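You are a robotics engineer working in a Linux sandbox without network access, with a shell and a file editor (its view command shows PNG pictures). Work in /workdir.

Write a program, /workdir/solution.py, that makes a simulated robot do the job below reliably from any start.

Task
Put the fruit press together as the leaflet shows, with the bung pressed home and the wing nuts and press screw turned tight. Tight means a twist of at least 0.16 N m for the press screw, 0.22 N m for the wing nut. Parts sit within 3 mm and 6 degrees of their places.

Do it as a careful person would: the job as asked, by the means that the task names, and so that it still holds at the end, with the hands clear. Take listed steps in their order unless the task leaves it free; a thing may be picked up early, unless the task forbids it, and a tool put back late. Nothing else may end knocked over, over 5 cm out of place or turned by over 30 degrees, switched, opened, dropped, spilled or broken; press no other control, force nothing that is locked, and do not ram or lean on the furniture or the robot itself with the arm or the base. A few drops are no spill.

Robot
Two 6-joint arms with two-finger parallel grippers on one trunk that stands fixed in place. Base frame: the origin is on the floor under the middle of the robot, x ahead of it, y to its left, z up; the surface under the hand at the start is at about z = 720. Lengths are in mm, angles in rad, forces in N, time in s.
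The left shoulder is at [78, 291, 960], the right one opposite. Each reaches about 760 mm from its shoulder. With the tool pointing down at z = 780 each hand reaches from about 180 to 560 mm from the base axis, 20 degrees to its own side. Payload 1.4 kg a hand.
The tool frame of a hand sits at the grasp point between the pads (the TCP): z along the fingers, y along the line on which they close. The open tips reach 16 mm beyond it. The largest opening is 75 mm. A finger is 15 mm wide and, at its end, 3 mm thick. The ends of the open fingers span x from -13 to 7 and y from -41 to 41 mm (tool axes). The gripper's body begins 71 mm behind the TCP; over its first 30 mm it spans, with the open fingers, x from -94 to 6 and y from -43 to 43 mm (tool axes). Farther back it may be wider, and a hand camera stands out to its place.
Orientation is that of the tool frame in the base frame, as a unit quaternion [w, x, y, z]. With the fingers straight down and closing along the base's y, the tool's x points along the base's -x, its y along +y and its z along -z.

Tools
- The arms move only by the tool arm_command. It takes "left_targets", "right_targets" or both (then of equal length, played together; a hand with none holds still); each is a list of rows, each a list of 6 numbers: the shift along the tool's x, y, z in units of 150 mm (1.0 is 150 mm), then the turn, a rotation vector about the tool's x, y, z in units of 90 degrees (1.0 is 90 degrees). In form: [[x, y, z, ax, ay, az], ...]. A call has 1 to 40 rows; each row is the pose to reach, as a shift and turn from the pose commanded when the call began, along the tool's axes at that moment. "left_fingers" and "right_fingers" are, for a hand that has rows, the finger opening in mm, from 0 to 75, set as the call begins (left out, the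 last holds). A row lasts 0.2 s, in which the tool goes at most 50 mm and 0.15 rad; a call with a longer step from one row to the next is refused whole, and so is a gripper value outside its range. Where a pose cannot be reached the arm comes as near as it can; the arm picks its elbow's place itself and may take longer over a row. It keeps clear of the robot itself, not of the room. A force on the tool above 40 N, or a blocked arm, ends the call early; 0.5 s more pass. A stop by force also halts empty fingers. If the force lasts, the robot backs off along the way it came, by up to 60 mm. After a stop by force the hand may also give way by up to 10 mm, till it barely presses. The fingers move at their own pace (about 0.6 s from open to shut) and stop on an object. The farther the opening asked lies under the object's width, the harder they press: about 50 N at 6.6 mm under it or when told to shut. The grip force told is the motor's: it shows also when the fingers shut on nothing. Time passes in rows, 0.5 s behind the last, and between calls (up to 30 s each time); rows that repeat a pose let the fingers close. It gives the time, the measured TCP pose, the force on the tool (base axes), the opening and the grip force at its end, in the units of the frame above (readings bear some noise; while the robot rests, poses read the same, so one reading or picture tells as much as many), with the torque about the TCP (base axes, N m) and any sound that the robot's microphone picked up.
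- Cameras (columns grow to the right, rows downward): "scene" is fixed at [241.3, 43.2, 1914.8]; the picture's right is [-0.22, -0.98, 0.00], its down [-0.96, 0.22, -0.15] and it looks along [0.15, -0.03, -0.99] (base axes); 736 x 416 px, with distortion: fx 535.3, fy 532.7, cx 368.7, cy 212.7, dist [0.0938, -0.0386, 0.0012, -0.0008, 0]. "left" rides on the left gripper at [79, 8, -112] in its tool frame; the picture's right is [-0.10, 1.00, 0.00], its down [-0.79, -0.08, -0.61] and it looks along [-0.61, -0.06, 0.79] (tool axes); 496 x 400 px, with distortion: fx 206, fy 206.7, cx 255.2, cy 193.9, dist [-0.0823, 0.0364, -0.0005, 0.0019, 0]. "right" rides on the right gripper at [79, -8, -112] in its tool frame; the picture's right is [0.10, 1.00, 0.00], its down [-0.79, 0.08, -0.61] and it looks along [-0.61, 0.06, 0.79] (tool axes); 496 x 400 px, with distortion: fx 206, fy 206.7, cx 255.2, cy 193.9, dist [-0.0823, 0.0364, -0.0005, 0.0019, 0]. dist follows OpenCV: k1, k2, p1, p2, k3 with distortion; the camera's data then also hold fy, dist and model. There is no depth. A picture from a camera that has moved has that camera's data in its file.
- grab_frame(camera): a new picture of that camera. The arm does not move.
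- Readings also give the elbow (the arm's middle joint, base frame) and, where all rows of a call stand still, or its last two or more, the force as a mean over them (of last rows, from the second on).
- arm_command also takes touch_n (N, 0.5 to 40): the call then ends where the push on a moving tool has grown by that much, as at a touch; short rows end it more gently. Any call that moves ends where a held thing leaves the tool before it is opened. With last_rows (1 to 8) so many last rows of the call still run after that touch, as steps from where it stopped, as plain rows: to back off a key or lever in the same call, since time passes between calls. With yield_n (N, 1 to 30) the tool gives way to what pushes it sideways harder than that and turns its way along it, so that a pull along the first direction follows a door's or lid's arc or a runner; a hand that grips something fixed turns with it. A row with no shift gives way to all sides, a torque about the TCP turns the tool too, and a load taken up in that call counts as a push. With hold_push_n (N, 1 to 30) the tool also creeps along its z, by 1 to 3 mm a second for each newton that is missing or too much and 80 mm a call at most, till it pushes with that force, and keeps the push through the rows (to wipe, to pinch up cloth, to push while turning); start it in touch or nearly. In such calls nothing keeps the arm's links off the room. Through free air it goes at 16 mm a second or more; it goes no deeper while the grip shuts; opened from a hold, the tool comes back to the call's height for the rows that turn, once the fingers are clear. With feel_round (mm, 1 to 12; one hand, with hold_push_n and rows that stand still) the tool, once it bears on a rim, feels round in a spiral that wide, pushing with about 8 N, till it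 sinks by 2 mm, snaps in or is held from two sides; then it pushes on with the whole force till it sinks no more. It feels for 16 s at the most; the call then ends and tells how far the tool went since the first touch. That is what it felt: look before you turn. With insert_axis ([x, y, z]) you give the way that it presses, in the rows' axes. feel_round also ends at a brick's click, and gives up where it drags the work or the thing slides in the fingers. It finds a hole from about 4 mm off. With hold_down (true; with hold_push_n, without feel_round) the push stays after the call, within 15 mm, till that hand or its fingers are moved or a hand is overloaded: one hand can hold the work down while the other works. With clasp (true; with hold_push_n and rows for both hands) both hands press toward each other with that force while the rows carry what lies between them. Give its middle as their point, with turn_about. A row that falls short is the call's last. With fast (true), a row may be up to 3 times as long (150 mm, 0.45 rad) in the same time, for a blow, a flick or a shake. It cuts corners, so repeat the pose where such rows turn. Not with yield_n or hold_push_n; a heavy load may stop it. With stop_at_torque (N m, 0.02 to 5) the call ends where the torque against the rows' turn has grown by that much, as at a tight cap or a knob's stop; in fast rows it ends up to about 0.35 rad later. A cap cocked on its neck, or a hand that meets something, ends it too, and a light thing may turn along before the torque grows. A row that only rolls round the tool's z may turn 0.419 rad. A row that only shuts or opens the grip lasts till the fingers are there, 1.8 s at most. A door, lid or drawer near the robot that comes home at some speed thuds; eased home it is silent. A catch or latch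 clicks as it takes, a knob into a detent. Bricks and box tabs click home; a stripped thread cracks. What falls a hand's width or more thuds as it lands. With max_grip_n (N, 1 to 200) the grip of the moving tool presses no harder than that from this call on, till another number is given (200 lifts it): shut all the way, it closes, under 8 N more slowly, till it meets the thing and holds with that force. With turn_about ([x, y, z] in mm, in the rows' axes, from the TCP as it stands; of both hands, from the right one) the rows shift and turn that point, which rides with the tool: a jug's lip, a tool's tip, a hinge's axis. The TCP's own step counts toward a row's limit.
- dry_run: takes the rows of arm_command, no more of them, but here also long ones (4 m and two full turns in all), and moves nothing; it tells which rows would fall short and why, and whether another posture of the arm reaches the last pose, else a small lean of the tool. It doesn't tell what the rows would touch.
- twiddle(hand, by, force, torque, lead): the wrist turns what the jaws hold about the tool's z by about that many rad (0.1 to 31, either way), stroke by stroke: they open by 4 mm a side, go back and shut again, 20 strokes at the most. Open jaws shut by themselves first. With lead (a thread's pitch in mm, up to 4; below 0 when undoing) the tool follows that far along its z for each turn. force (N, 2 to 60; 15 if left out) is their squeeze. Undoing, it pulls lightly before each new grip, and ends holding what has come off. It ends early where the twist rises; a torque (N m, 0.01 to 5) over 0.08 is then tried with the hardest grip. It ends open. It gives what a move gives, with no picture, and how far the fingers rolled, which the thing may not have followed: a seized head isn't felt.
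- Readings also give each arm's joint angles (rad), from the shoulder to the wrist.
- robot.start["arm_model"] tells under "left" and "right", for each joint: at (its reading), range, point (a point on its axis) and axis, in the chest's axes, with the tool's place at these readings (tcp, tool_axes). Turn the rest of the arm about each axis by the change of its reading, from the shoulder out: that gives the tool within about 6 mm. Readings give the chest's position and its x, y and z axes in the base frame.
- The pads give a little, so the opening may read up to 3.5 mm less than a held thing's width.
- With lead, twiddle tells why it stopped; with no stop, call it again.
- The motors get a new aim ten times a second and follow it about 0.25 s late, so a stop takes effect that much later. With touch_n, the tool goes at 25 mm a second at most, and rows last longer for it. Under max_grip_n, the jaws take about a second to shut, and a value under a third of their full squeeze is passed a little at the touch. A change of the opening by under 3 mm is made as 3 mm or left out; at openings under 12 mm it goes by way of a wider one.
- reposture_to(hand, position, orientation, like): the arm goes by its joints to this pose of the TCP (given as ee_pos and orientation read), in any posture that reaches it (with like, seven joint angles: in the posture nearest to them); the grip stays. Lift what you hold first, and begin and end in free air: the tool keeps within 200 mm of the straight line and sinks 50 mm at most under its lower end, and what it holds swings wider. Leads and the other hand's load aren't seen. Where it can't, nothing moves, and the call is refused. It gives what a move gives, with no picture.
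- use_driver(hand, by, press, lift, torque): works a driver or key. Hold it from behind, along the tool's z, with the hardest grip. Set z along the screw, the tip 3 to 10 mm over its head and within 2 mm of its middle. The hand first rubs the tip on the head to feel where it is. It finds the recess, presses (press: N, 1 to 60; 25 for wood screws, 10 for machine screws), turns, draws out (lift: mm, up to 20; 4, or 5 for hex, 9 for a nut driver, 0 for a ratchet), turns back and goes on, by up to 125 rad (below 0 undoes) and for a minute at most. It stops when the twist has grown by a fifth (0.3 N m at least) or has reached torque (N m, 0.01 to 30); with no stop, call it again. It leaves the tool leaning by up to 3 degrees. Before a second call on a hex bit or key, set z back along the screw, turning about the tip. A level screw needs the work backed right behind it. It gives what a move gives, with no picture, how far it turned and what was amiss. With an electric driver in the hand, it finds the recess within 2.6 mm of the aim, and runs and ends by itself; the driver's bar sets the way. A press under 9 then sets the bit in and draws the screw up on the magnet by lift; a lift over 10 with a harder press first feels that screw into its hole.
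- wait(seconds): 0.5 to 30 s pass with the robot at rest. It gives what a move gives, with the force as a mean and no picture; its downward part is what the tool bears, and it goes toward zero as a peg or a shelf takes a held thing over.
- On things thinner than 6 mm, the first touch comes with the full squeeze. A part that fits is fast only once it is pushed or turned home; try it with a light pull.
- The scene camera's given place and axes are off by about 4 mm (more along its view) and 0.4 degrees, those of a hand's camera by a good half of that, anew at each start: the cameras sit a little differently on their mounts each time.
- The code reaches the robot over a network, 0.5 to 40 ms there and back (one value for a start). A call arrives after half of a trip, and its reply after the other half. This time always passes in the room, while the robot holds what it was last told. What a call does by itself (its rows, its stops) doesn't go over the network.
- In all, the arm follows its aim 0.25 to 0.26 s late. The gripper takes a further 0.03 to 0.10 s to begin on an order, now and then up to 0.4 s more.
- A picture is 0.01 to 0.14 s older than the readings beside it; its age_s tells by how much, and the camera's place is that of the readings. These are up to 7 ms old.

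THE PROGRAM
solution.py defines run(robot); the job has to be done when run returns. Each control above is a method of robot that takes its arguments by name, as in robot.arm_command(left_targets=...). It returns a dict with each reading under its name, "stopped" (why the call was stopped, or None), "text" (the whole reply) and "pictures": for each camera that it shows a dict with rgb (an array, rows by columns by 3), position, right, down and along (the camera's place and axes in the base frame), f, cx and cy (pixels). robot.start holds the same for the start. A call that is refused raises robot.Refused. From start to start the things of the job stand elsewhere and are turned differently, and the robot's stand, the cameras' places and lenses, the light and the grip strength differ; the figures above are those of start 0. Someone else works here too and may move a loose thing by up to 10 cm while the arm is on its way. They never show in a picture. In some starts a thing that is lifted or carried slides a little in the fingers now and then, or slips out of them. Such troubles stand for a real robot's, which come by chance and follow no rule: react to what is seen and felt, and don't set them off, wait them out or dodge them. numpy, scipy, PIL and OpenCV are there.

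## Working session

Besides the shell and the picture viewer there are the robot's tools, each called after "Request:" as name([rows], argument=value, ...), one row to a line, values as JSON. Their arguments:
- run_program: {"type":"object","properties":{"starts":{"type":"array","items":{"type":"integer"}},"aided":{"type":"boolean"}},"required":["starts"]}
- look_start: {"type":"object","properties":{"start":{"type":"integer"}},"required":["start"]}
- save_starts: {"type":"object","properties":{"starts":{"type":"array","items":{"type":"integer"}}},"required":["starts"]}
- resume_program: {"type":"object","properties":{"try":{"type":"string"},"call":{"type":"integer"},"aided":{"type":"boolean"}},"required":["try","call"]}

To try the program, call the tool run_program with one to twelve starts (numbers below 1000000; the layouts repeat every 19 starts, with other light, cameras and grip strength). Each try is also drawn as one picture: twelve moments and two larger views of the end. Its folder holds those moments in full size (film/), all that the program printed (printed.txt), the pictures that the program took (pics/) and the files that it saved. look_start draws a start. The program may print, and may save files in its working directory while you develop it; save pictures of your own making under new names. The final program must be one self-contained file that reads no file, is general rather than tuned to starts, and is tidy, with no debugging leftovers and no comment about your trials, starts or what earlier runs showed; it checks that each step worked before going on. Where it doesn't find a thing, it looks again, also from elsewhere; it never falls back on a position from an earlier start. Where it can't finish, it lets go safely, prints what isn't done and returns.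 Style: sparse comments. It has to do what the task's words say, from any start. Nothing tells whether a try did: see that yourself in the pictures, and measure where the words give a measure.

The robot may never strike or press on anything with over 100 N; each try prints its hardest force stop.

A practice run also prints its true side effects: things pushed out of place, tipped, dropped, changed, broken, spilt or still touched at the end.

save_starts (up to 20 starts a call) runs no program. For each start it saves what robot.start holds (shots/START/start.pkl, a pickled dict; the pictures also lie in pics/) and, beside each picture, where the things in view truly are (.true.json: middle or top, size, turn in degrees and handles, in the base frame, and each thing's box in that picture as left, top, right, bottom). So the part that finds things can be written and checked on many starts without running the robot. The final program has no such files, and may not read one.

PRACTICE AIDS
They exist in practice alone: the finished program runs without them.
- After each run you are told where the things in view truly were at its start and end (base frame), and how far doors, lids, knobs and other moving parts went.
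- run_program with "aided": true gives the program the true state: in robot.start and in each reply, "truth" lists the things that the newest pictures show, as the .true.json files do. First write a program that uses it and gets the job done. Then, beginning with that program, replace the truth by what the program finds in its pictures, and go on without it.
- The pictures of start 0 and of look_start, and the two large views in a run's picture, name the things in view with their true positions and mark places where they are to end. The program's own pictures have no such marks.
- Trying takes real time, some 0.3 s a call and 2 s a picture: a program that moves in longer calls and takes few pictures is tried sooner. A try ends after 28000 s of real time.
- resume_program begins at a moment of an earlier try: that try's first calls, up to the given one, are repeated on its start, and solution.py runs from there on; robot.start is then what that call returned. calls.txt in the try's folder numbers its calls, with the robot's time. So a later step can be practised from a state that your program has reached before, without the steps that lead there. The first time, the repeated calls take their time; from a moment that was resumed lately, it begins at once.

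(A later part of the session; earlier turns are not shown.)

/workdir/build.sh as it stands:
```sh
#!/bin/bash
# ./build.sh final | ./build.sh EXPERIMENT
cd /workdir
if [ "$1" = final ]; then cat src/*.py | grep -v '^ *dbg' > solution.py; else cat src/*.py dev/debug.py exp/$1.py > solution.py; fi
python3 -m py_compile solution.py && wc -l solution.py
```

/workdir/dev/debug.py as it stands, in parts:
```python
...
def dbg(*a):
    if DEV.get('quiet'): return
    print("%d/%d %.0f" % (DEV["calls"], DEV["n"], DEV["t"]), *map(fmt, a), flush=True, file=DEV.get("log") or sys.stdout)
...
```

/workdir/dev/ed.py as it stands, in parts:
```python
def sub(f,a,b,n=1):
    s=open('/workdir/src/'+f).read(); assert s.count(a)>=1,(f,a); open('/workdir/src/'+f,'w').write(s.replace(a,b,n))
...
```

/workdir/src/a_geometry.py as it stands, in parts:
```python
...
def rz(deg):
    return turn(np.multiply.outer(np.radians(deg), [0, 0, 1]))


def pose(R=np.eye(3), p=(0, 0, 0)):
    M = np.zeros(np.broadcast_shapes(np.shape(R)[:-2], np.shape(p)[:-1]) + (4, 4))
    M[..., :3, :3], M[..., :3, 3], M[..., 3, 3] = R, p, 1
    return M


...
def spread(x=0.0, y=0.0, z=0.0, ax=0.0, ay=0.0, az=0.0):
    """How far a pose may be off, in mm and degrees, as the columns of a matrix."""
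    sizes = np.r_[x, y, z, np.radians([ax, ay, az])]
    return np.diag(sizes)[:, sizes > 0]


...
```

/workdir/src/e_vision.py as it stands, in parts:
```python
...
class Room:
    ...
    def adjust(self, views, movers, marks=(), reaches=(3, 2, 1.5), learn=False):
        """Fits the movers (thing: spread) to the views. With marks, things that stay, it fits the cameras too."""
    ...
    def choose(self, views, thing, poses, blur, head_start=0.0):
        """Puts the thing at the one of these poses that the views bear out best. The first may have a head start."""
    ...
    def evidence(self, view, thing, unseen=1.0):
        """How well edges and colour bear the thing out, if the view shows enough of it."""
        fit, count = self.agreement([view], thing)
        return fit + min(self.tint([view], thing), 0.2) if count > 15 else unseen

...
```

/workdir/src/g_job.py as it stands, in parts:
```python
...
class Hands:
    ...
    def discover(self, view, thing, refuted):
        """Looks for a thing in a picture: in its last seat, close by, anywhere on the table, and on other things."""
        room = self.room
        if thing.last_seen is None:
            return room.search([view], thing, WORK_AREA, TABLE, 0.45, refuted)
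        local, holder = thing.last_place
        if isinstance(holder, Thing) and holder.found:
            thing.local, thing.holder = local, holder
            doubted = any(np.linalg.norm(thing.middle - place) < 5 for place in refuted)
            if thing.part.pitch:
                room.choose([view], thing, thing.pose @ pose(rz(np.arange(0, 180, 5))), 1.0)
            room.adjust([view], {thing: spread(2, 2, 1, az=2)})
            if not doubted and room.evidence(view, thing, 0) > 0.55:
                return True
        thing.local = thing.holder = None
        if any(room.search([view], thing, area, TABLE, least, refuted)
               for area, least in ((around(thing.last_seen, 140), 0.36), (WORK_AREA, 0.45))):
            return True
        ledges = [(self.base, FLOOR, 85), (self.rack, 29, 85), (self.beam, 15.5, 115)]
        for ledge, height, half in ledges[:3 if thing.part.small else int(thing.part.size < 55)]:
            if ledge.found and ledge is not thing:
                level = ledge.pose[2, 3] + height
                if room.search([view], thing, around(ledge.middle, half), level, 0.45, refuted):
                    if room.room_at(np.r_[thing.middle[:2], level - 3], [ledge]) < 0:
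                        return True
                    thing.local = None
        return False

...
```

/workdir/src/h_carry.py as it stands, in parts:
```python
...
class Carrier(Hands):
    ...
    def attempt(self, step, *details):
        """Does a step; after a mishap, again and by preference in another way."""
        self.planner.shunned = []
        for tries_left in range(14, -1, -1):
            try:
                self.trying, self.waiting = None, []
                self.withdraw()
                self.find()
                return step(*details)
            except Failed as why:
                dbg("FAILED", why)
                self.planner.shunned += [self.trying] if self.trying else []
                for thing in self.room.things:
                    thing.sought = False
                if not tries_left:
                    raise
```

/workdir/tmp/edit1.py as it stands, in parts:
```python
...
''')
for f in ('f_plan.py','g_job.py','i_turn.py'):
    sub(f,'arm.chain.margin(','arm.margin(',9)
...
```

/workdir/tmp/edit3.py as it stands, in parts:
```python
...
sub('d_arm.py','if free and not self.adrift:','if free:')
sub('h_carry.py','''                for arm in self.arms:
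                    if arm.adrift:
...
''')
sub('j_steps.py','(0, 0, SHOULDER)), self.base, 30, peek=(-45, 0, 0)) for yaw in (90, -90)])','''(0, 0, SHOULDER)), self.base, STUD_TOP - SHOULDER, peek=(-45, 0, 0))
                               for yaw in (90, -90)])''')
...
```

```bash
cd /workdir; cat src/c_shape.py
```

```text
# ---------------------------------------------------------------- the parts

class Part:
    """A part's edges for the cameras, its solids that hide things, its bulk and its holds."""

    def __init__(self, name, colour, period, face, weight=0.0):
        self.name, self.colour, self.period, self.weight = name, colour, period, weight
        self.points, self.tangents, self.cones, self.solids = [], [], [], []
        self.bulk, self.holds, self.pinches, self.twists, self.pitch = [], [], [], [], 0.0
        self.alike, self.telltale = [], np.zeros((0, 3))
        self.rests = [(np.eye(4), period, face)]
        self.frame = np.eye(4)

    def line(self, a, b, n):
        a, b = carry(self.frame, [a, b])
        self.points.append(a + np.outer(spaced(n), b - a))
        self.tangents.append(np.tile(unit(b - a), (n, 1)))

    def loop(self, corners, n):
        for a, b, k in zip(corners, np.roll(corners, -1, 0), np.resize(n, len(corners))):
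            self.line(a, b, k)

    def circle(self, z, r, n, x=0.0, y=0.0):
        ring = ngon(1, n, 0.1)
        self.points.append(carry(self.frame, at_height(ring * r + [x, y], z)))
        self.tangents.append(at_height(ring[:, ::-1] * [-1, 1], 0) @ self.frame[:3, :3].T)

    def solid(self, outline, z0, z1, top=None):
        top = outline if top is None else top
        self.solids.append(carry(self.frame, np.r_[at_height(outline, z0), at_height(top, z1)]))

    def prism(self, outline, z0, z1, around, upright):
        self.solid(outline, z0, z1)
        self.loop(at_height(outline, z0), around)
        self.loop(at_height(outline, z1), around)
        for corner in outline:
            self.line([*corner, z0], [*corner, z1], upright)

    def cone(self, z0, z1, r0, r1, n, x=0.0, y=0.0):
        self.solid(ngon(r0, 16) + [x, y], z0, z1, ngon(r1, 16) + [x, y])
        if n:
            self.cones.append((*carry(self.frame, [[x, y, z0], [x, y, z1]]), r0, r1, n))

    def box(self, w, h, z0, z1, x=0.0, y=0.0, corner=0.0, wall=1e3):
        centre = self.frame @ shift(x, y, (z0 + z1) / 2)
        self.bulk.append((centre, (w / 2, h / 2, (z1 - z0) / 2, corner, wall)))

    def drum(self, r, z0, z1, x=0.0, y=0.0, wall=1e3):
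        self.box(2 * r, 2 * r, z0, z1, x, y, r, wall)

    def rod(self, r, z0, z1, n, ends, x=0.0, y=0.0):
        self.cone(z0, z1, r, r, n, x, y)
        self.drum(r, z0, z1, x, y)
        for z, k in zip((z0, z1), ends):
            if k:
                self.circle(z, r, k, x, y)

    def slab(self, w, h, z0, z1, around, upright, x=0.0, y=0.0):
        self.prism(rect(w, h, x, y), z0, z1, around, upright)
        self.box(w, h, z0, z1, x, y)

    def hold(self, centre, yaws, width, cost=0.0):
        """The pads may close on centre, along each of these headings."""
        self.holds += [(self.frame @ pose(rz(yaw - 90), centre), width, cost) for yaw in yaws]

    def rest(self, R, period, face):
        """A way to lie on the table; face is the height at which it shows most."""
        corners = np.vstack(self.solids) @ R.T
        low, high = corners.min(0), corners.max(0)
        self.rests.append((pose(R, -np.r_[(low + high)[:2] / 2, low[2]]), period, face))

    def finish(self):
        self.points, self.tangents = np.vstack(self.points), np.vstack(self.tangents)
        self.planes = [np.unique(ConvexHull(v).equations.round(4), axis=0) for v in self.solids]
        self.centres = np.array([(v.min(0) + v.max(0)) / 2 for v in self.solids])
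        self.radii = np.array([np.linalg.norm(v - c, axis=1).max() for v, c in zip(self.solids, self.centres)])
        corners = np.vstack(self.solids)
        self.corners = corners[ConvexHull(corners).vertices]
        self.middle, self.halves = (corners.min(0) + corners.max(0)) / 2, np.ptp(corners, axis=0) / 2
        self.size = np.linalg.norm(corners - self.middle, axis=1).max()
        self.small, self.slim = bool(self.size < 30), np.sort(self.halves)[1] < 12
        rng, areas = np.random.default_rng(0), np.array([ConvexHull(v).area for v in self.solids])
        picks = rng.choice(len(areas), 60, p=areas / areas.sum())
        self.spots = np.array([rng.dirichlet(np.full(len(self.solids[k]), 0.15)) @ self.solids[k] for k in picks])
        return self

    def edges(self, eye):
        """Edge points and directions, with the outlines of round parts as seen from eye."""
        points, tangents = [self.points], [self.tangents]
        for a, b, r0, r1, n in self.cones:
            z = unit(b - a)
            height = (eye - a) @ z
            out = eye - a - height * z
            c = np.clip((r0 + (r1 - r0) * height / np.linalg.norm(b - a)) / np.linalg.norm(out), -1, 1)
            for side in (-1, 1):
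                radial = c * unit(out) + side * np.sqrt(1 - c * c) * np.cross(z, unit(out))
                p, q = a + r0 * radial, b + r1 * radial
                points.append(p + np.outer(spaced(n), q - p))
                tangents.append(np.tile(unit(q - p), (n, 1)))
        return np.vstack(points), np.vstack(tangents)

    def hides(self, eye, points):
        sight = points - eye
        near = pierced(sight, self.centres - eye, self.radii)
        hidden = np.zeros(len(points), bool)
        for k in np.flatnonzero(near.any(0)):
            rays, planes = np.flatnonzero(near[:, k] & ~hidden), self.planes[k]
            rate = sight[rays] @ planes[:, :3].T
            t = -(planes[:, :3] @ eye + planes[:, 3] + 0.3) / np.where(np.abs(rate) < 1e-9, 1e-9, rate)
            enter = np.where(rate <= -1e-9, t, 0).max(1, initial=0)
            hidden[rays] = enter < np.where(rate > -1e-9, t, 1).min(1, initial=1)
        return hidden


def pierced(sight, centres, radii):
    """Which lines of sight from the origin pass through which balls."""
    along = np.clip(unit(sight) @ centres.T, 0, np.linalg.norm(sight, axis=1)[:, None])
    return (centres ** 2).sum(1) + along * (along - 2 * unit(sight) @ centres.T) < radii ** 2


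FLOOR, SHOULDER, BEAM_TOP, STUD_TOP = 26.0, 154.0, 169.5, 188.0
POST, PIN, DRAIN = 100.0, 73.0, -76.4
SLOTS = [pose(rz(15 + 30 * k)) @ shift(56) for k in range(12)]
POCKETS = [shift(44 * i, 42 * j, 4) for i in (-1, 0, 1) for j in (1.5, 0.5, -0.5, -1.5)]
AROUND = np.arange(0, 180, 15)


def make_base():
    base = Part("base", "steel", 360, 30)
    base.rod(92.4, 19, FLOOR, 0, (48, 0))
    base.circle(37.5, 92.4, 48)
    base.circle(37.5, 88.7, 48)
    base.drum(92.4, 18, 37.5, wall=4)
    outer, inner = ngon(92.4, 24), ngon(88.7, 24)
    for k in range(24):
        base.solid(np.array([outer[k], outer[k - 1], inner[k], inner[k - 1]]), FLOOR, 37.5)
    base.circle(FLOOR, 6.5, 16, x=DRAIN)
    for y in (-PIN, 0, PIN):
        base.rod(3.1, FLOOR, FLOOR + 17, 3, (0, 0), y=y)
    for side in (-1, 1):
        base.rod(7, 16.5, SHOULDER, 16, (0, 8), y=side * POST)
        base.cone(SHOULDER, STUD_TOP - 4, 4, 4, 5, y=side * POST)
        base.cone(STUD_TOP - 4, STUD_TOP, 4, 2.5, 1, y=side * POST)
        base.circle(STUD_TOP, 2.5, 6, y=side * POST)
        base.drum(4, SHOULDER, STUD_TOP, y=side * POST)
        base.slab(46, 49.5, 0, 16.5, 6, 2, y=side * 94.75)
    base.slab(176, 41, 0, 15.5, [0, 6], 2)
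    return base.finish()


def make_leaflet():
    leaflet = Part("leaflet", "cream", 360, 0)
    leaflet.frame = pose(ry(30))
    leaflet.loop(np.array([[0, -210, 0], [0, 210, 0], [0, 210, 297], [0, -210, 297.0]]), [24, 16])
    for y, z in grid(np.arange(-175, 176, 70), [0, 100, 200]):
        leaflet.solid(rect(2, 76, 1, y), z - 4, z + 100)
    leaflet.box(60, 426, 0, 300, 28)
    return leaflet.finish()


def make_rack():
    rack = Part("rack", "brown", 180, 29)
    rack.slab(131.6, 175.7, 0, 29, 16, 3)
    return rack.finish()


def make_block():
    block = Part("block", "brown", 90, 45)
    block.slab(51.6, 51.6, 0, 50, 6, 5)
    block.circle(50, 7.3, 8)
    return block.finish()


def make_stave():
    stave = Part("stave", "wood", 180, (8, 36, 64, 92))
    stave.slab(10, 20, 2, 96, [0, 2], 8)
    for z0, z1 in ((96, 98), (2, 0)):
        stave.solid(rect(10, 20), z0, z1, rect(7, 17))
        stave.loop(at_height(rect(7, 17), z1), 5)
    stave.box(7, 17, 0, 98)
    stave.hold((0, 0, 88), [90], 20)
    stave.hold((0, 0, 88), [0], 10)
    for x in (-2.5, 2.5):
        stave.hold((x, 0, 86), [90], 20, 0.5)
    stave.rest(ry(90), 180, 9)
    stave.rest(rx(90), 180, 15)
    return stave.finish()


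def make_beam():
    beam = Part("cross beam", "red", 180, 14, 2.6)
    beam.slab(232, 32, 0, 15.5, [24, 4], 2)
    beam.rod(14.1, 15.5, 26, 1, (0, 20))
    beam.circle(26, 7.2, 12)
    for x in (-POST, POST):
        beam.circle(15.5, 4.6, 12, x=x)
    beam.hold((0, 0, 10), [90], 32)
    beam.pinches = [(shift(x, 0, 10), 32, abs(x) / 50) for x in (-85, -65, -45, -25, 25, 45, 65, 85)]
    return beam.finish()


def make_cage():
    cage = Part("basket cage", "red", 180, 45, 2.6)
    slope = np.tan(np.radians(15))
    rib = np.array([[50.5, 10.7], [61.4, 10.7]])
    rib = np.r_[rib, (rib[::-1] * [1, -1]) @ rz(30)[:2, :2].T]
    for k in range(12):
        cage.frame = pose(rz(15 + 30 * k))
        for z0, z1 in ((0, 13), (59.7, 72)):
            cage.solid(rib, z0, z1)
            for a, b in ((47, 50.5), (61.4, 65.1)):
                cage.solid(np.array([[a, -a * slope], [a, a * slope], [b, b * slope], [b, -b * slope]]), z0, z1)
            for r, z in itertools.product((47, 65.1), (z0, z1)):
                cage.line([r, -r * slope, z], [r, r * slope, z], 2)
            cage.loop(at_height(rect(10.9, 21.4, 55.95), z1 - 0.5), [1, 2])
        if k % 3 == 2:
            cage.prism(rib, 13, 59.7, 0, 4)
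        cage.hold((56, 0, 66), [0], 18.1)
    cage.frame, cage.alike = np.eye(4), list(pose(rz([30, 60, 90, 120, 150])))
    cage.drum(66.5, 0, 72, wall=19.5)
    for x in (-PIN, PIN):
        cage.rod(9, 0, 6, 0, (12, 12), x=x)
        cage.circle(6, 4.5, 12, x=x)
    lug = at_height(ngon(6.8, 12)[[-3, -2, -1, 0, 1, 2, 3]] + [PIN, 0], 6.5)
    cage.telltale = np.r_[lug, lug * [-1, -1, 1]]
    return cage.finish()


def make_strainer():
    strainer = Part("strainer disc", "steel", 0, 4, 0.8)
    strainer.rod(45.3, 0, 3.4, 0, (0, 48))
    strainer.rod(17, 3.4, 20, 3, (20, 20))
    strainer.circle(20, 3.8, 10)
    strainer.hold((0, 0, 14), AROUND, 34)
    return strainer.finish()


def make_ram():
    ram = Part("press ram", "wood", 0, 15, 1.0)
    ram.rod(45.4, 0, 15.6, 2, (40, 40))
    ram.rod(14.8, 15.6, 88, 10, (0, 20))
    ram.hold((0, 0, 76), AROUND, 29.6)
    return ram.finish()


def make_bung():
    bung = Part("bung", "cream", 0, 12)
    profile = ((0, 4.8), (1.5, 6.1), (7.2, 6.1), (7.3, 9), (11, 9), (14.7, 7.2), (21.6, 7.2), (25.4, 9), (31.6, 9))
    for ((z0, r0), (z1, r1)), n in zip(zip(profile, profile[1:]), (0, 3, 0, 2, 2, 3, 2, 3)):
        bung.cone(z0, z1, r0, r1, n)
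    for z, r, n in ((0, 4.8, 10), (7.2, 9, 14), (31.6, 8.6, 14)):
        bung.circle(z, r, n)
    bung.drum(6.1, 0, 7.2)
    bung.drum(9, 7.2, 31.6)
    bung.hold((0, 0, 27.5), AROUND, 18)
    bung.rests, bung.alike = [], [pose(rx(180), z * UP) for z in (31.6, 38.8)]
    bung.rest(ry(90), 360, 11)
    return bung.finish()


def make_nut():
    nut = Part("wing nut", "brass", 180, 12)
    nut.rod(8.4, 0, 11, 3, (14, 14))
    nut.circle(0, 4.5, 8)
    nut.circle(11, 4.5, 8)
    wing = np.array([[9, 0.5], [20, 11], [20, 18], [17, 21], [12, 19.3], [7, 10.5]])
    for yaw in (0, 180):
        nut.frame = pose(rz(yaw) @ rx(90))
        nut.prism(wing, -1.8, 1.8, [5, 3, 2, 3, 4, 0], 0)
        nut.box(9, 16, -1.8, 1.8, 15.5, 13)
        nut.hold((0, 5.5, 5), [90], 11)
    nut.frame = np.eye(4)
    nut.hold((0, 0, 14.5), [0], 40)
    nut.alike = list(pose(rz([-30, -15, 15, 30])))
    nut.twists, nut.pitch = [(pose(rz(90), 15 * UP), 40), (shift(z=9), 16.8)], 1.25
    nut.rest(rx(125), 360, 9)
    nut.rest(rx(90), 360, 10)
    return nut.finish()


def make_screw():
    screw = Part("press screw", "black", 180, 96, 1.0)
    screw.rod(4.7, 0, 24, 8, (8, 0))
    screw.rod(6, 24, 80, 6, (0, 0))
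    screw.rod(10.8, 80, 102, 4, (16, 16))
    screw.hold((0, 0, 92), [90], 21.6)
    screw.hold((0, 0, 62), [0], 12, 3.0)
    screw.twists, screw.pitch = [(shift(z=92), 21.6)], 3.0
    for yaw in (0, 180):
        screw.frame = pose(rz(yaw) @ ry(90), (0, 0, 92.4))
        screw.rod(6.4, 10, 42, 8, (0, 10))
    screw.frame, screw.rests = np.eye(4), []
    screw.rest(rx(86), 360, 12)
    return screw.finish()


class Thing:
    """A part in the room. It may ride on another thing or in a hand."""

    def __init__(self, part, local=None, holder=None):
        self.part, self.local, self.holder = part, local, holder
        self.last_seen = self.last_place = None
        self.sought = False

    @property
    def found(self):
        return self.local is not None and (not isinstance(self.holder, Thing) or self.holder.found)

    @property
    def pose(self):
        return self.local if self.holder is None else self.holder.pose @ self.local

    @property
    def resting(self):
        """Its pose, or the one from which it was taken."""
        return Thing(self.part, *self.last_place).pose if isinstance(self.holder, Arm) else self.pose

    @property
    def middle(self):
        return carry(self.pose, self.part.middle)

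    @property
    def corners(self):
        return carry(self.pose, self.part.corners)

    def put(self, where, holder=None):
        self.holder = holder
        self.local = where if holder is None else inv(holder.pose) @ where

    def hand_to(self, holder, local):
        if not isinstance(self.holder, Arm):
            self.last_place = self.local, self.holder
        self.local, self.holder = local, holder

    def lose(self):
        self.last_seen, self.sought = self.middle, False
        self.hand_to(None, None)

    def rides(self, other):
        return self is other or isinstance(self.holder, Thing) and self.holder.rides(other)
```

```bash
cd /workdir; cat src/d_arm.py src/i_turn.py
```

```text
# ---------------------------------------------------------------- the arms

STIFFNESS = np.array([80.0, 80.0, 80.0, 9.5, 9.5, 9.5])
FRICTION = np.radians([0.38, 0.42, 0.42, 0.61, 0.68, 0.65])
# Angles for each N m of load: the friction that it adds, and by how much the motors overbear it.
RUB = np.radians([0.107, 0.107, 0.107, 0.55, 0.8, 0.7])
YIELD = np.radians([0, 0.018, 0.035, 0.05, 0.64, 0])
TRAIL = np.radians([0.2, 0.07, 0.03, 0.04, 0.1, 0.06])
PLAY = np.radians([0, 0, 0, 0.13, 0.12, 0.2])
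FLEX = np.radians([0, 0, 0, 0.42, 0, 0])
DROOP = np.radians([0, 0.3, 0.1, 0, 0, 0])


def finger_balls():
    """x, y, z and radius, with y from the pad."""
    balls = []
    for z in (14.5, 11, 7, 3, -2, -8, -15, -24, -35, -47):
        r = np.interp(-z, [-16, 0, 20, 40, 55], [2.6, 5, 12, 20, 26]) / 2
        far = np.interp(-z, [-16, 0, 18, 35, 48], [-5, -15, -35, -60, -94])
        n = min(int((8 - far) / (2 * r)) + 1, 5)
        balls += [(x, r, z, r) for x in np.linspace(far + r, 8 - r, n)]
    return np.array(balls)


FINGER = np.r_[finger_balls(), [(x, 17, -68, 15) for x in (-80, -55, -30, -5)]]
PALM = np.array([(x, y, -74, 15) for x in (-80, -55, -30, -5) for y in (-32, -11, 11, 32)]
                + [(-44, 0, z, 33) for z in (-105, -130, -155)])


def camera_pose(picture):
    axes = np.array([picture["right"], picture["down"], picture["along"]]).T
    return pose(Rotation.from_matrix(axes).as_matrix(), picture["position"])


class Mount:
    """The fixed camera's error of place, learnt from what it sees."""

    jitter = spread(0.05, 0.05, 0.05, 0.003, 0.003, 0.003)
    correction = np.eye(4)

    def __init__(self, picture):
        self.side = "scene"
        self.given = camera_pose(picture)
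        self.errors, self.tone = np.zeros(6), None
        self.doubt = np.diag(np.r_[4, 4, 6, np.radians([0.3] * 3)] ** 2)

    def camera(self, q, errors):
        return displaced(self.given, errors)


class Arm:
    """An arm with soft joints. Its errors of stand, joints and camera are learnt from its pictures."""

    jitter = spread(0.8, 0.8, 0.8, 0.12, 0.12, 0.12)

    def __init__(self, robot, side):
        self.robot, self.side = robot, side
        self.sign = 1 if side == "left" else -1
        self.chain = Chain(robot.start, side)
        self.errors, self.doubt = np.radians(-0.75) * np.eye(17)[4], self.first_doubt()
        self.way, self.slack, self.sag = np.zeros(6), np.zeros(6), np.zeros(6)
        self.friction, self.heard = FRICTION.copy(), []
        self.note(robot.start)
        self.aim = self.motors.copy()
        self.lens = inv(self.chain.fk(self.motors)) @ camera_pose(robot.start["pictures"][side])
        x, y, z = self.lens[:3, 3]
        self.stalk = np.array([(s * x, y, z - 9, 8) for s in (0, 0.2, 0.4, 0.6, 0.8)] + [(x + 8, y, z - 9, 17)])
        self.correction = np.eye(4)
        self.cargo, self.held_gap, self.held_at, self.mishaps = None, 0.0, None, 0
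        self.aligned, self.tone, self.other = False, None, None

    def first_doubt(self):
        """The covariance of the errors. Their shifts of the tool cancel where it stands ahead of the shoulder."""
        ahead, angles = np.array([430.0, 0, -110]), [5, 8, 9, 10]
        levers = self.chain.jacobian(self.chain.ik(pose(pointing(0, 0), self.chain.shoulder + ahead)))[:3]
        sizes = np.r_[2, 2, 2.5, np.radians([0.35, 0.35, 0.35, 0.15, 0.25, 2.4, 1.6, 2.6]), 2, 2, 2, np.radians([0.15] * 3)]
        causes = np.diag(sizes)
        causes[:3, angles] = -np.c_[np.cross(UP, ahead), levers[:, 3:]] * sizes[angles]
        return causes @ causes.T

    def note(self, reply):
        q = np.array(reply[self.side + "_joint angles"])[JOINTS]
        J, rounding = self.chain.jacobian(q)[:3], reply[self.side + "_ee_pos"] - self.chain.fk(q)[:3, 3]
        self.motors = q + J.T @ np.linalg.solve(J @ J.T + 5e3 * np.eye(3), rounding)
        self.gap, self.squeeze = reply[self.side + "_finger_gap"], reply[self.side + "_gripper_force"]
        self.force = np.array(reply.get(self.side + "_mean force", reply[self.side + "_contact_force"]))
        self.torque = np.array(reply[self.side + "_ft_torque"])
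        self.heard += [reply["heard"]] if reply.get("heard") else []

    @property
    def q(self):
        return self.motors - TRAIL * self.slack

    @property
    def pose(self):
        return self.tool(self.q)

    @property
    def foot(self):
        """The middle of the underside of the held thing, in the tool frame."""
        return self.cargo.local[:3, 3]

    def stand(self, errors):
        centre = pose(p=self.chain.shoulder)
        return centre @ nudge(errors[:6]) @ inv(centre)

    def bend(self, q, errors):
        load = self.chain.loads(q)
        return np.r_[0, errors[6:11]] + DROOP + FLEX * load + PLAY * np.tanh(load / 0.05)

    def camera(self, q, errors):
        return self.stand(errors) @ self.chain.fk(q + self.bend(q, errors)) @ self.lens @ nudge(errors[11:])

    def tool(self, q):
        return self.correction @ self.stand(self.errors) @ self.chain.fk(q + self.bend(q, self.errors))

    def solve(self, goals, exact=True):
        links = self.chain.ik(inv(self.correction @ self.stand(self.errors)) @ goals)
        q = links - np.r_[0, self.errors[6:11]]
        for _ in range(2 * exact):
            q = links - self.bend(q, self.errors)
        return q

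    def elbow_room(self, q):
        """How far the elbow is from nearly straight, both as it reads and as it really is."""
        swing, bend = self.chain.hand * q[..., 0], q[..., 2] + self.chain.crook
        farther = (self.errors[0] * np.cos(swing) + self.errors[1] * np.sin(swing)) * (1 / self.chain.links).sum()
        return np.minimum(bend, np.arccos(np.clip(np.cos(bend) + farther, -1, 1))) - 0.18

    def margin(self, q):
        """The least angle left to a joint's end."""
        low, high = self.chain.limits.T
        return np.minimum(np.minimum(q - low, high - q).min(-1), self.elbow_room(q))

    def hand_balls(self, gap):
        """Balls that fill the hand, in the tool frame, for one or more openings."""
        half = np.asarray(gap, float)[..., None, None] / 2
        finger = FINGER + half * [0, 1, 0, 0]
        fixed = np.broadcast_to(np.r_[PALM, self.stalk], finger.shape[:-2] + (len(PALM) + len(self.stalk), 4))
        return np.concatenate([finger, finger * [1, -1, 1, 1], fixed], -2)

    def link_balls(self, q):
        _, points, axes = self.chain.frames(q)
        shoulder, elbow, wrist, yaw, roll = (points[..., j, :] for j in range(1, 6))
        motor = yaw + 0.8 * axes[..., 4, :] * ((yaw - roll) * axes[..., 4, :]).sum(-1, keepdims=True)
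        centres = [a + t * (b - a) for a, b in ((shoulder, elbow), (elbow, wrist)) for t in (0.2, 0.4, 0.6, 0.8, 1)]
        centres = carry(self.stand(self.errors), np.stack(centres + [(wrist + yaw) / 2, motor, roll], -2))
        return np.concatenate([centres, np.full(centres.shape[:-1] + (1,), 42.0)], -1)

    def balls(self, q, gap, tools=None):
        hand = self.hand_balls(gap)
        centres = carry(self.tool(q) if tools is None else tools, hand[..., :3])
        radii = np.broadcast_to(hand[..., 3:], centres.shape[:-1] + (1,))
        return np.concatenate([np.concatenate([centres, radii], -1), self.link_balls(q)], -2)

    def send(self, aims, fingers=None, **options):
        """Plays joint aims as rows."""
        poses, aims = [self.chain.fk(self.aim)], np.clip(aims, *(self.chain.limits + [0.01, -0.01]).T)
        for goal in self.chain.fk(aims):
            step = offset(inv(poses[-1]) @ goal)
            n = int(max(np.linalg.norm(step[:3]) / 48, np.linalg.norm(step[3:]) / 0.145)) + 1
            poses += list(between(poses[-1], goal, np.arange(1, n + 1) / n))
        if fingers is not None:
            options[self.side + "_fingers"] = float(np.clip(fingers, 0, 75))
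        for i in range(0, len(poses) - 1, 40):
            rows = offset(inv(poses[i]) @ np.array(poses[i + 1:i + 41])) / np.repeat([150, np.pi / 2], 3)
            try:
                reply = self.robot.arm_command(**{self.side + "_targets": rows.tolist()}, **options)
            except self.robot.Refused:
                reply = {"stopped": True}
            if reply["stopped"] or any("reach" in key for key in reply):
                self.reset()
                self.other.reset()
                raise Failed("the arm was stopped")
            self.note(reply)
        self.aim = aims[-1]

    def reset(self):
        """A stop drops the aims of both arms. This gives the arm a known aim again, where it is."""
        self.note(self.robot.wait(seconds=0.5))
        self.aim, self.way = self.motors.copy(), np.zeros(6)
        here = self.chain.fk(self.aim)
        with contextlib.suppress(self.robot.Refused):
            self.note(self.robot.reposture_to(
                hand=self.side, position=here[:3, 3].tolist(), like=np.insert(self.aim, 2, 0).tolist(),
                orientation=np.roll(Rotation.from_matrix(here[:3, :3]).as_quat(), 1).tolist()))

    def strain(self, path, point, force):
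        """By how much the joints' aims must lead for a point of the tool to bear on something."""
        levers = self.chain.jacobian(path, carry(self.chain.fk(path), [point])[:, 0])
        return (1e-3 * np.asarray(force)[..., None] * levers[:, :3]).sum(1) / STIFFNESS

    def follow(self, path, push=None, free=True, rest=1, **options):
        """Goes through joint poses, one a row, leading the joints by their friction, the load and the push."""
        path = np.array(path)
        strain = self.strain(path, *push) if push else np.zeros_like(path)
        if self.cargo:
            strain += self.strain(path, carry(self.cargo.local, self.cargo.part.middle), self.cargo.part.weight * UP)
        path, strain = (np.r_[rows, [rows[-1]] * rest] for rows in (path, strain))
        before, loads = self.motors, self.chain.loads(path)
        aims = path + self.sag + strain - YIELD * loads
        leads = self.friction + TRAIL + RUB * np.abs(strain * STIFFNESS - loads)
        for aim, lead, step in zip(aims, leads, np.diff(path, axis=0, prepend=[self.q])):
            self.way = np.clip(self.way + step / 0.001, -1, 1)
            aim += self.way * lead
        recent = np.r_[[self.q], path][-rest - 6:]
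        travelled = np.abs(recent[-1] - recent[0]) > 0.015
        self.send(aims, **options)
        self.slack = np.where(travelled, self.way, np.clip(self.slack + (self.motors - before) / TRAIL, -1, 1))
        dbg_weigh(self, path, travelled, free)
        if free:
            short = np.clip(path[-1] - self.q, -0.015, 0.015) * (np.abs(self.way) > 0.99)
            self.sag = np.clip(0.9 * self.sag + 0.3 * short, -0.012, 0.012)
            self.friction += 0.06 * travelled * self.way * short

    def sweep(self, corners, pace=40.0, **options):
        """Goes through corners in joint space, easing in and out."""
        corners = np.array([self.q, *corners])
        fine = np.vstack([np.linspace(a, b, 12, endpoint=False) for a, b in zip(corners, corners[1:])] + [corners[-1:]])
        poses = self.chain.fk(fine)
        steps = offset(inv(poses[:-1]) @ poses[1:])
        rows = np.maximum(np.linalg.norm(steps[:, :3], axis=1), 300 * np.linalg.norm(steps[:, 3:], axis=1)) / pace
        length = np.r_[0, np.cumsum(rows + 1e-9)]
        n = int(length[-1] + 2.5)
        speed = np.minimum(1, np.minimum((np.arange(n) + 1) / 2, (n - np.arange(n)) / 3.5))
        marks = np.cumsum(speed) / speed.sum() * length[-1]
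        self.follow(np.transpose([np.interp(marks, length, joint) for joint in fine.T]), **options)

    def line(self, goal, pace=12.0, **options):
        """Goes straight to the goal, but keeps within reach."""
        n = 4 + int(6 * np.linalg.norm(displacement(self.pose, goal)[3:]))
        poses = between(self.pose, goal, np.arange(1, n + 1) / n)
        inward = unit((self.chain.shoulder - goal[:3, 3]) * [1, 1, 0])
        for _ in range(80):
            path = self.solve(poses)
            far = self.elbow_room(path) < 0.03
            if not far.any():
                break
            poses[far, :3, 3] += inward
        self.sweep(np.clip(path, *self.chain.limits.T), pace, **options)

    def miss(self, goal, point=(0, 0, 0)):
        return carry(goal, point) - carry(self.pose, point)

    def settle(self, goal, within=0.8, point=(0, 0, 0), tries=4, free=True):
        """Creeps on till the point of the tool is where the goal has it."""
        for _ in range(tries):
            error = np.r_[self.miss(goal, point), displacement(self.pose, goal)[3:]] * np.repeat([1, 80], 3)
            if np.linalg.norm(error[:2]) < within and np.abs(error[2:]).max() < 2 * within:
                return
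            J = self.chain.jacobian(self.q, carry(self.pose, point)) * np.repeat([1, 80], 3)[:, None]
            options = []
            for used in itertools.product((False, True), repeat=6):
                step = np.zeros(6)
                step[list(used)] = np.linalg.lstsq(J[:, list(used)], error, rcond=None)[0]
                left = ((error - J @ step) ** 2 @ [1, 1, 0.25, 1, 1, 1]
                        + (0.002 * J[:, list(used)]).T ** 2 @ [1, 1, 0.25, 1, 1, 1] @ np.ones(sum(used)))
                if self.margin(self.q + step) >= min(self.margin(self.q), 0.02):
                    options.append((left, step))
            step = min(options, key=lambda option: option[0])[1]
            if not step.any():
                return
            self.way[step == 0] *= 0.5
            self.follow([self.q + step], free=free, rest=2)

    def relax(self, fingers=None, **options):
        """Takes the spring out of the joints."""
        self.way = np.zeros(6)
        self.send([self.motors + self.sag - YIELD * self.chain.loads(self.q)] * 2, fingers, **options)

    def fingers(self, opening, **options):
        self.send([self.aim], opening, **options)


# ---------------------------------------------------------------- turning

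BITE, TIGHT, TIGHT_PUSH = 0.1, 0.3, 9.0
CRANK, BAR = 33.0, 92.4


def clockwise(point, deg, pitch=0.0):
    """The motion of a right-hand thread that stands upright at the point."""
    return pose(rz(-deg), point - np.multiply.outer(deg, UP) * pitch / 360) @ pose(p=-point)


class Turner(Carrier):
    def captive(self, arm):
        """Whether the foot of the held thing is kept from going to and fro."""
        here, places = arm.pose, []
        for way in (5, -5):
            arm.follow([arm.solve(here @ shift(y=way))], free=False, rest=2)
            places.append(carry(arm.pose, arm.foot))
        dbg("  play", places[0] - places[1])
        return np.linalg.norm(places[0] - places[1]) < 4.5

    def enter(self, arm, stop, goal):
        """Sets the held thing into a narrow seat, feeling for it in a spiral with the lightest touch."""
        share = np.linspace(0, 1, 36)
        for radius in (2.0, 3.0, 4.0, 3.0, 5.0):
            mouth = shift(z=stop.entry) @ goal
            arm.line(shift(z=-3) @ mouth, 4, free=False)
            dbg("  down", arm.miss(mouth, arm.foot))
            if arm.miss(mouth, arm.foot)[2] < 4:
                centre = np.clip(0.5 * arm.miss(mouth, arm.foot), -2, 2) * [1, 1, 0]
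                spiral = rz(1260 * share) @ [radius, 0, 0] * np.sqrt(share)[:, None] - np.outer(3 + 2 * share, UP)
                arm.follow(arm.solve(pose(p=centre + spiral) @ mouth), free=False)
                dbg("  felt", arm.miss(mouth, arm.foot))
            self.wiggle(arm, shift(z=-min(stop.entry, 10)) @ mouth, 1.5, 2.0)
            dbg("  pushed", arm.miss(mouth, arm.foot))
            *aside, depth = arm.miss(mouth, arm.foot)
            if min(stop.entry / 4, 4) < depth and np.linalg.norm(aside) < 7 and (depth > 7 or self.captive(arm)):
                arm.line(goal, 6, free=False)
                self.wiggle(arm, goal, 1.0, 3.0)
                dbg("  home", arm.miss(mouth, arm.foot))
                return goal
            arm.line(shift(z=HOVER) @ mouth, 6, free=False)
            goal = self.sight(arm, stop, knocked=True)
            arm.settle(shift(z=stop.entry + HOVER) @ goal, 0.7, arm.foot)
        raise Failed(f"the {arm.cargo.part.name} doesn't go in")

    def press(self, arm, goal):
        """Presses the held thing down, harder and harder. Tells whether it snapped in."""
        arm.heard, force = [], 2.0
        while force < 41 and arm.force[2] < 32 and arm.miss(goal, arm.foot)[2] < 7 and not arm.heard:
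            force += 3
            arm.follow([arm.solve(goal)] * 2, (arm.foot, -force * UP), False)
            dbg("  press", force, arm.miss(goal, arm.foot), arm.force)
        arm.follow([arm.solve(goal)] * 5, (arm.foot, np.outer([-1.1, -1.1, -0.7, -0.4, -0.1], force * UP)), False)
        return bool(arm.heard)

    def gauge(self, arm, thing, sure=False, least=0.25):
        """Finds how a part stands on its thread; unless sure of its turn, it tries all turns."""
        room, view, first, results = self.room, self.look(arm, self.base), thing.pose, []
        for yaw in range(0, 180, 15):
            thing.put(first @ pose(rz(yaw)), thing.holder)
            spins, heights = grid(span(6, 3), span(thing.part.pitch + 1, 0.8)).T
            room.choose([view], thing, thing.pose @ pose(rz(spins), np.outer(heights, UP)), 1.0)
            room.adjust([view], {thing: spread(z=1.5, az=3)}, reaches=(2, 1.5))
            results.append((room.agreement([view], thing)[0], thing.local))
            if sure and results[0][0] > 0.5:
                break
        fit, thing.local = max(results, key=lambda result: result[0])
        dbg("  gauge", thing, fit, room.tint([view], thing), len(results))
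        dbg_view(room, view)
        if fit < least:
            thing.lose()
            raise Failed(f"the {thing.part.name} is not on its thread")

    def stroke_room(self, arm, tools, thing):
        """How far clockwise the arm can turn these tool poses about the thing."""
        paths = clockwise(thing.pose[:3, 3], np.arange(0, 181, 7.5)) @ tools[:, None]
        free = arm.margin(arm.solve(np.array([paths, shift(z=15) @ paths]), exact=False)).min(0) > 0.1
        if free.any():
            hand = arm.hand_balls(60)
            hand = hand[hand[:, 2] < -10]
            balls = np.dstack([carry(paths[free], hand[:, :3]), np.tile(hand[:, 3], (free.sum(), 1))])
            free[free] = self.room.clearance(balls, self.planner.obstacles(thing), 5) > 3
        return np.cumprod(free, 1)[:, 1:].sum(1) * 7.5

    def purchase(self, thing, twists):
        """Which of these holds on a part on its thread gives the longest stroke: arm, grasp and width."""
        options, tilts = [], np.arange(5, 51, 5.0)
        for arm, (frame, width), flip in itertools.product(self.arms, twists, (0, 180)):
            grasps = frame @ pose(pointing(flip, tilts)) @ pose(p=-TIP)
            angles = self.stroke_room(arm, thing.pose @ grasps, thing)
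            far = np.linalg.norm(arm.pose[:3, 3] - thing.middle) > 150
            options += [(min(angle, 150 if len(twists) > 1 else 35) - abs(tilt - 15) / 2 - 20 * far, arm, grasp, width)
                        for angle, tilt, grasp in zip(angles, tilts, grasps) if angle > 10]
        if not options:
            return self.purchase(thing, thing.part.twists) if len(twists) == 1 else None
        return max(options, key=lambda option: option[0])[1:]

    def stroke(self, arm, thing, step, push, running, most):
        """Turns the gripped part step by step, till the twist has grown by most. Tells the twists felt."""
        first, axis, gap, angle, twists = arm.pose, thing.pose[:3, 3], arm.gap, 0.0, [running]
        reach = max(self.stroke_room(arm, first[None], thing)[0], 15)
        while angle < reach and twists[-1] < running + most:
            end = min(angle + (step if twists[-1] < running + BITE else 5), reach)
            path = clockwise(axis, np.linspace(angle, end, int((end - angle) / 7.6) + 2)[1:], thing.part.pitch) @ first
            arm.follow(arm.solve(path), (TIP, -push * UP), False)
            dbg("  twist", end, arm.torque[2], np.degrees(displacement(arm.pose, path[-1])[5]), arm.gap)
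            if abs(arm.gap - gap) > 0.8:
                break
            angle = end
            twists.append(arm.torque[2])
        turned = -heading(arm.pose[:3, :3] @ first[:3, :3].T @ [1, 0, 0]) % 360
        thing.put(clockwise(axis, turned if turned < 270 else 0, thing.part.pitch) @ thing.pose, thing.holder)
        return twists[1:], twists[-1] < running + BITE and angle == reach

    def wind(self, nut, seat):
        """Turns a nut down to the seat's height, by the tips and by the hub in turn, then tight by the tips."""
        history, smooth, left, unfelt = [], True, nut.pose[2, 3] - seat, 1
        for _ in range(60):
            hold = self.purchase(nut, nut.part.twists[:2 if smooth or left > 2.5 else 1])
            if hold is None:
                raise Failed("the wing nut is out of reach")
            arm, grasp, width = hold
            above, by_tips = shift(z=12) @ nut.pose @ grasp, width == nut.part.twists[0][1]
            dbg("STROKE", arm, tilt_of(above), width)
            back = wrap(heading(above[:3, 1]) - heading(arm.pose[:3, 1]) - 90) + 90
            path = arm.solve(clockwise(nut.middle, back * np.linspace(0.9, 0, 10)) @ above)
            if np.linalg.norm(arm.miss(above)) < 40 and arm.margin(path).min() > 0.04 and np.abs(path[0] - arm.q).max() < 0.8:
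                arm.sweep(path, fingers=62)
            else:
                self.travel(arm, arm.solve(shift(z=8) @ above), 62)
            self.gauge(arm, nut, smooth, 0.15 + 0.1 * unfelt)
            if np.linalg.norm(displacement(above, nut.pose @ grasp)[3:]) > 0.15:
                continue
            left, running = nut.pose[2, 3] - seat, np.median(history) if len(history) > 2 else 0.15
            arm.line(nut.pose @ grasp, 8, free=False)
            arm.settle(nut.pose @ grasp, 1.5, TIP, 2, free=False)
            arm.relax(0, max_grip_n=200)
            dbg("  gap", arm.gap, arm.miss(nut.pose @ grasp, TIP))
            twists, step = [], 180 if left > 3 else 30 if left > 1.5 else 12 if smooth else 6
            unfelt = 0 if abs(arm.gap + 1.1 - width) < 1.3 else unfelt + 1
            if not unfelt:
                twists, smooth = self.stroke(arm, nut, step, 3.0 * (left > 6), running, 1.5 * TIGHT if by_tips else BITE)
                arm.relax()
            arm.fingers(62)
            if by_tips and left < 2 and max(twists, default=0) > running + TIGHT:
                return arm.line(shift(z=15) @ arm.pose, 8, free=False)
            history += twists if smooth else []
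        raise Failed("the wing nut doesn't get tight")

    def crank_attitude(self, centre):
        """The arm and the turn of its hand with which the closed fingertips go round the centre best."""
        ring = centre + np.vstack([at_height(ngon(CRANK + 10, 6), z) for z in (-10, 10)])
        yaw, tilt = grid(np.arange(-90, 91, 10), np.arange(15, 66, 5)).T
        options = []
        for arm in self.arms:
            stack = arm.solve(pose(pointing(yaw, tilt)[:, None], ring) @ pose(p=-TIP), exact=False)
            margin = arm.margin(stack).min(1)
            cost = tilt / 10 + 15 * np.maximum(0.35 - margin, 0) ** 2 + 0.5 * np.abs(stack[:, 0, 4] - np.pi / 2)
            options += [(cost[k], arm, pointing(yaw[k], tilt[k])) for k in np.flatnonzero(margin > 0.08)]
        if not options:
            raise Failed("the screw is out of reach")
        return min(options, key=lambda option: option[0])[1:]

    def crank(self, screw, seat):
        """Turns the screw down to the seat's height and tight, with the closed fingertips on its bar."""
        def tip_at(angle, height):
            return pose(R, centre + rz(angle) @ [CRANK, 0, 0] + np.multiply.outer(height + BAR - 7, UP)) @ pose(p=-TIP)

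        force, arm = 1.0, None
        for _ in range(16):
            other, R = self.crank_attitude(carry(screw.pose, BAR * UP))
            centre = (screw.pose[:3, 3] + 6 * R[:, 2]) * [1, 1, 0]
            near = heading(-R[:, 2])
            above = pose(p=-20 * unit(R[:, 2] * [1, 1, 0]) + 28 * UP) @ tip_at(near, screw.pose[2, 3])
            if other is arm:
                arm.line(above, 20)
            else:
                arm = other
                self.travel(arm, arm.solve(above), 0)
            self.gauge(arm, screw)
            angle, height = near + wrap(heading(screw.pose[:3, 0]) + 90 - near, 180), screw.pose[2, 3]
            if force >= TIGHT_PUSH and height < seat + 2.5:
                return
            dbg("CRANK", arm, tilt_of(pose(R)), angle, height - seat)
            arm.line(tip_at(angle, height + 28), 20)
            arm.line(tip_at(angle, height), 10)
            force, sink, stop = 1.0, 0.0, max(height - 12, seat + 2) if height > seat + 4 else height - 4
            while height > stop and force < TIGHT_PUSH:
                step = 180 if height > seat + 3 and force < 4 else 20
                angles = angle - np.linspace(0, step, step // 20 + 1)[1:]
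                heights = height - (angle - angles) * screw.part.pitch / 360
                path, pushes = tip_at(angles, heights), force * rz(angles) @ [0, -1, 0]
                arm.follow(arm.solve(shift(z=sink) @ path), (TIP, pushes), False)
                lag = wrap(heading(carry(arm.pose, TIP) - centre) - angles[-1])
                give = arm.chain.jacobian(arm.q, carry(arm.pose, TIP))[:3].T @ rz(angles[-1]) @ [0, -1, 0]
                force = max(force + 0.7 * np.radians(lag) * CRANK / (1e-3 * give ** 2 @ (1 / STIFFNESS)), 0.5)
                sink = np.clip(sink + 0.5 * arm.miss(path[-1], TIP)[2], -8, 4)
                dbg("  crank", wrap(angles[-1]), heights[-1] - seat, "lag", lag, "force", force, arm.miss(path[-1], TIP), np.linalg.norm((carry(arm.pose, TIP) - screw.pose[:3, 3])[:2]), arm.force)
                angle, height = angles[-1] + lag, heights[-1] + lag * screw.part.pitch / 360
            arm.relax()
            arm.line(tip_at(angle + 15, height + 28), 10, free=False)
            screw.put(shift(z=height - screw.pose[2, 3]) @ screw.pose, screw.holder)
        raise Failed("the press screw doesn't get tight")
```

```bash
cd /workdir; cat dev/ed.py; cat > tmp/e.py <<'EOF'
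from ed import *
sub('g_job.py', '''        local, holder = thing.last_place
        if isinstance(holder, Thing) and holder.found:
            thing.local, thing.holder = local, holder
            doubted = any(np.linalg.norm(thing.middle - place) < 5 for place in refuted)
            if thing.part.pitch:
                room.choose([view], thing, thing.pose @ pose(rz(np.arange(0, 180, 5))), 1.0)
            room.adjust([view], {thing: spread(2, 2, 1, az=2)})
            if not doubted and room.evidence(view, thing, 0) > 0.55:
                return True
        thing.local = thing.holder = None
''', '''        thing.local, thing.holder = thing.last_place
        if thing.found and any(np.linalg.norm(thing.middle - place) < 5 for place in refuted):
            thing.local = thing.holder = None
        if thing.found and thing.holder:
            if thing.part.pitch:
                room.choose([view], thing, thing.pose @ pose(rz(np.arange(0, 180, 5))), 1.0)
            room.adjust([view], {thing: spread(2, 2, 1, az=2)})
            if room.evidence(view, thing, 0) > 0.55:
                return True
            thing.local = thing.holder = None
''')
sub('g_job.py', 'in its last seat, close by', 'in its last place, close by')
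sub('h_carry.py', '''            except Failed as why:
                dbg("FAILED", why)
''', '''            except Exception as why:
                dbg("FAILED", why, "" if isinstance(why, Failed) else "CRASH " + __import__("traceback").format_exc())
''')
sub('j_steps.py', '''    except Failed as why:
        print(f"Stopped, as''', '''    except Exception as why:
        dbg("CRASH", __import__("traceback").format_exc())
        print(f"Stopped, as''')
EOF
PYTHONPATH=dev python3 tmp/e.py && ./build.sh e1; cat src/a_geometry.py | head -60; cat dev/t75.py
```

```text
def sub(f,a,b,n=1):
    s=open('/workdir/src/'+f).read(); assert s.count(a)>=1,(f,a); open('/workdir/src/'+f,'w').write(s.replace(a,b,n))
def swap(f,start,end,new):
    s=open('/workdir/src/'+f).read(); a=s.index(start); b=s.index(end,a+1) if end else len(s); open('/workdir/src/'+f,'w').write(s[:a]+new+s[b:])
2730 solution.py
"""Assembles the fruit press: bung, strainer, cage, staves, ram, beam, wing nuts, press screw."""
import contextlib
import functools
import itertools

import cv2
import numpy as np
from scipy.spatial import ConvexHull
from scipy.spatial.transform import Rotation

TABLE = 720.0
UP = np.array([0.0, 0.0, 1.0])


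class Failed(Exception):
    """A step did not work."""


# ---------------------------------------------------------------- geometry

def turn(w):
    return Rotation.from_rotvec(w).as_matrix()


def angle_axis(R):
    return Rotation.from_matrix(R).as_rotvec()


def rx(deg):
    return turn(np.multiply.outer(np.radians(deg), [1, 0, 0]))


def ry(deg):
    return turn(np.multiply.outer(np.radians(deg), [0, 1, 0]))


def rz(deg):
    return turn(np.multiply.outer(np.radians(deg), [0, 0, 1]))


def pose(R=np.eye(3), p=(0, 0, 0)):
    M = np.zeros(np.broadcast_shapes(np.shape(R)[:-2], np.shape(p)[:-1]) + (4, 4))
    M[..., :3, :3], M[..., :3, 3], M[..., 3, 3] = R, p, 1
    return M


def shift(x=0.0, y=0.0, z=0.0):
    return pose(p=(x, y, z))


def on_table(x, y, yaw=0.0, z=0.0):
    return pose(rz(yaw), (x, y, TABLE + z))


def inv(M):
    return np.linalg.inv(M)


def carry(M, points):
    moved = np.asarray(points, float) @ np.swapaxes(M[..., :3, :3], -1, -2)
from lib import *
ims=[]
for st,state,at,seen,ns in ((20,'s11',(494,-273),(313,-16,769),(96,97)),(25,'s9',(498,-266),(399,-239,769),range(77,113))):
    h=job(55,st,state); t=min(h.staves,key=lambda s:np.linalg.norm(s.middle[:2]-at)); t.lose()
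    for n,v in frames(h,55,st,ns):
        if not v.open_to(np.array([seen],float)).all(): continue
        DEV['quiet']=True; t.local=t.holder=None; t0=time.time()
        ok=h.room.search([v],t,around(seen,140),TABLE,0.3); print(st,n,v.mount.side,fmt(t),ok and round(h.room.merit([v],t),2),round(time.time()-t0,1))
        ims.append(overlay(h.room,v,2,seen,60,n,[t] if ok else []))
sheet(ims[:18],6)
```

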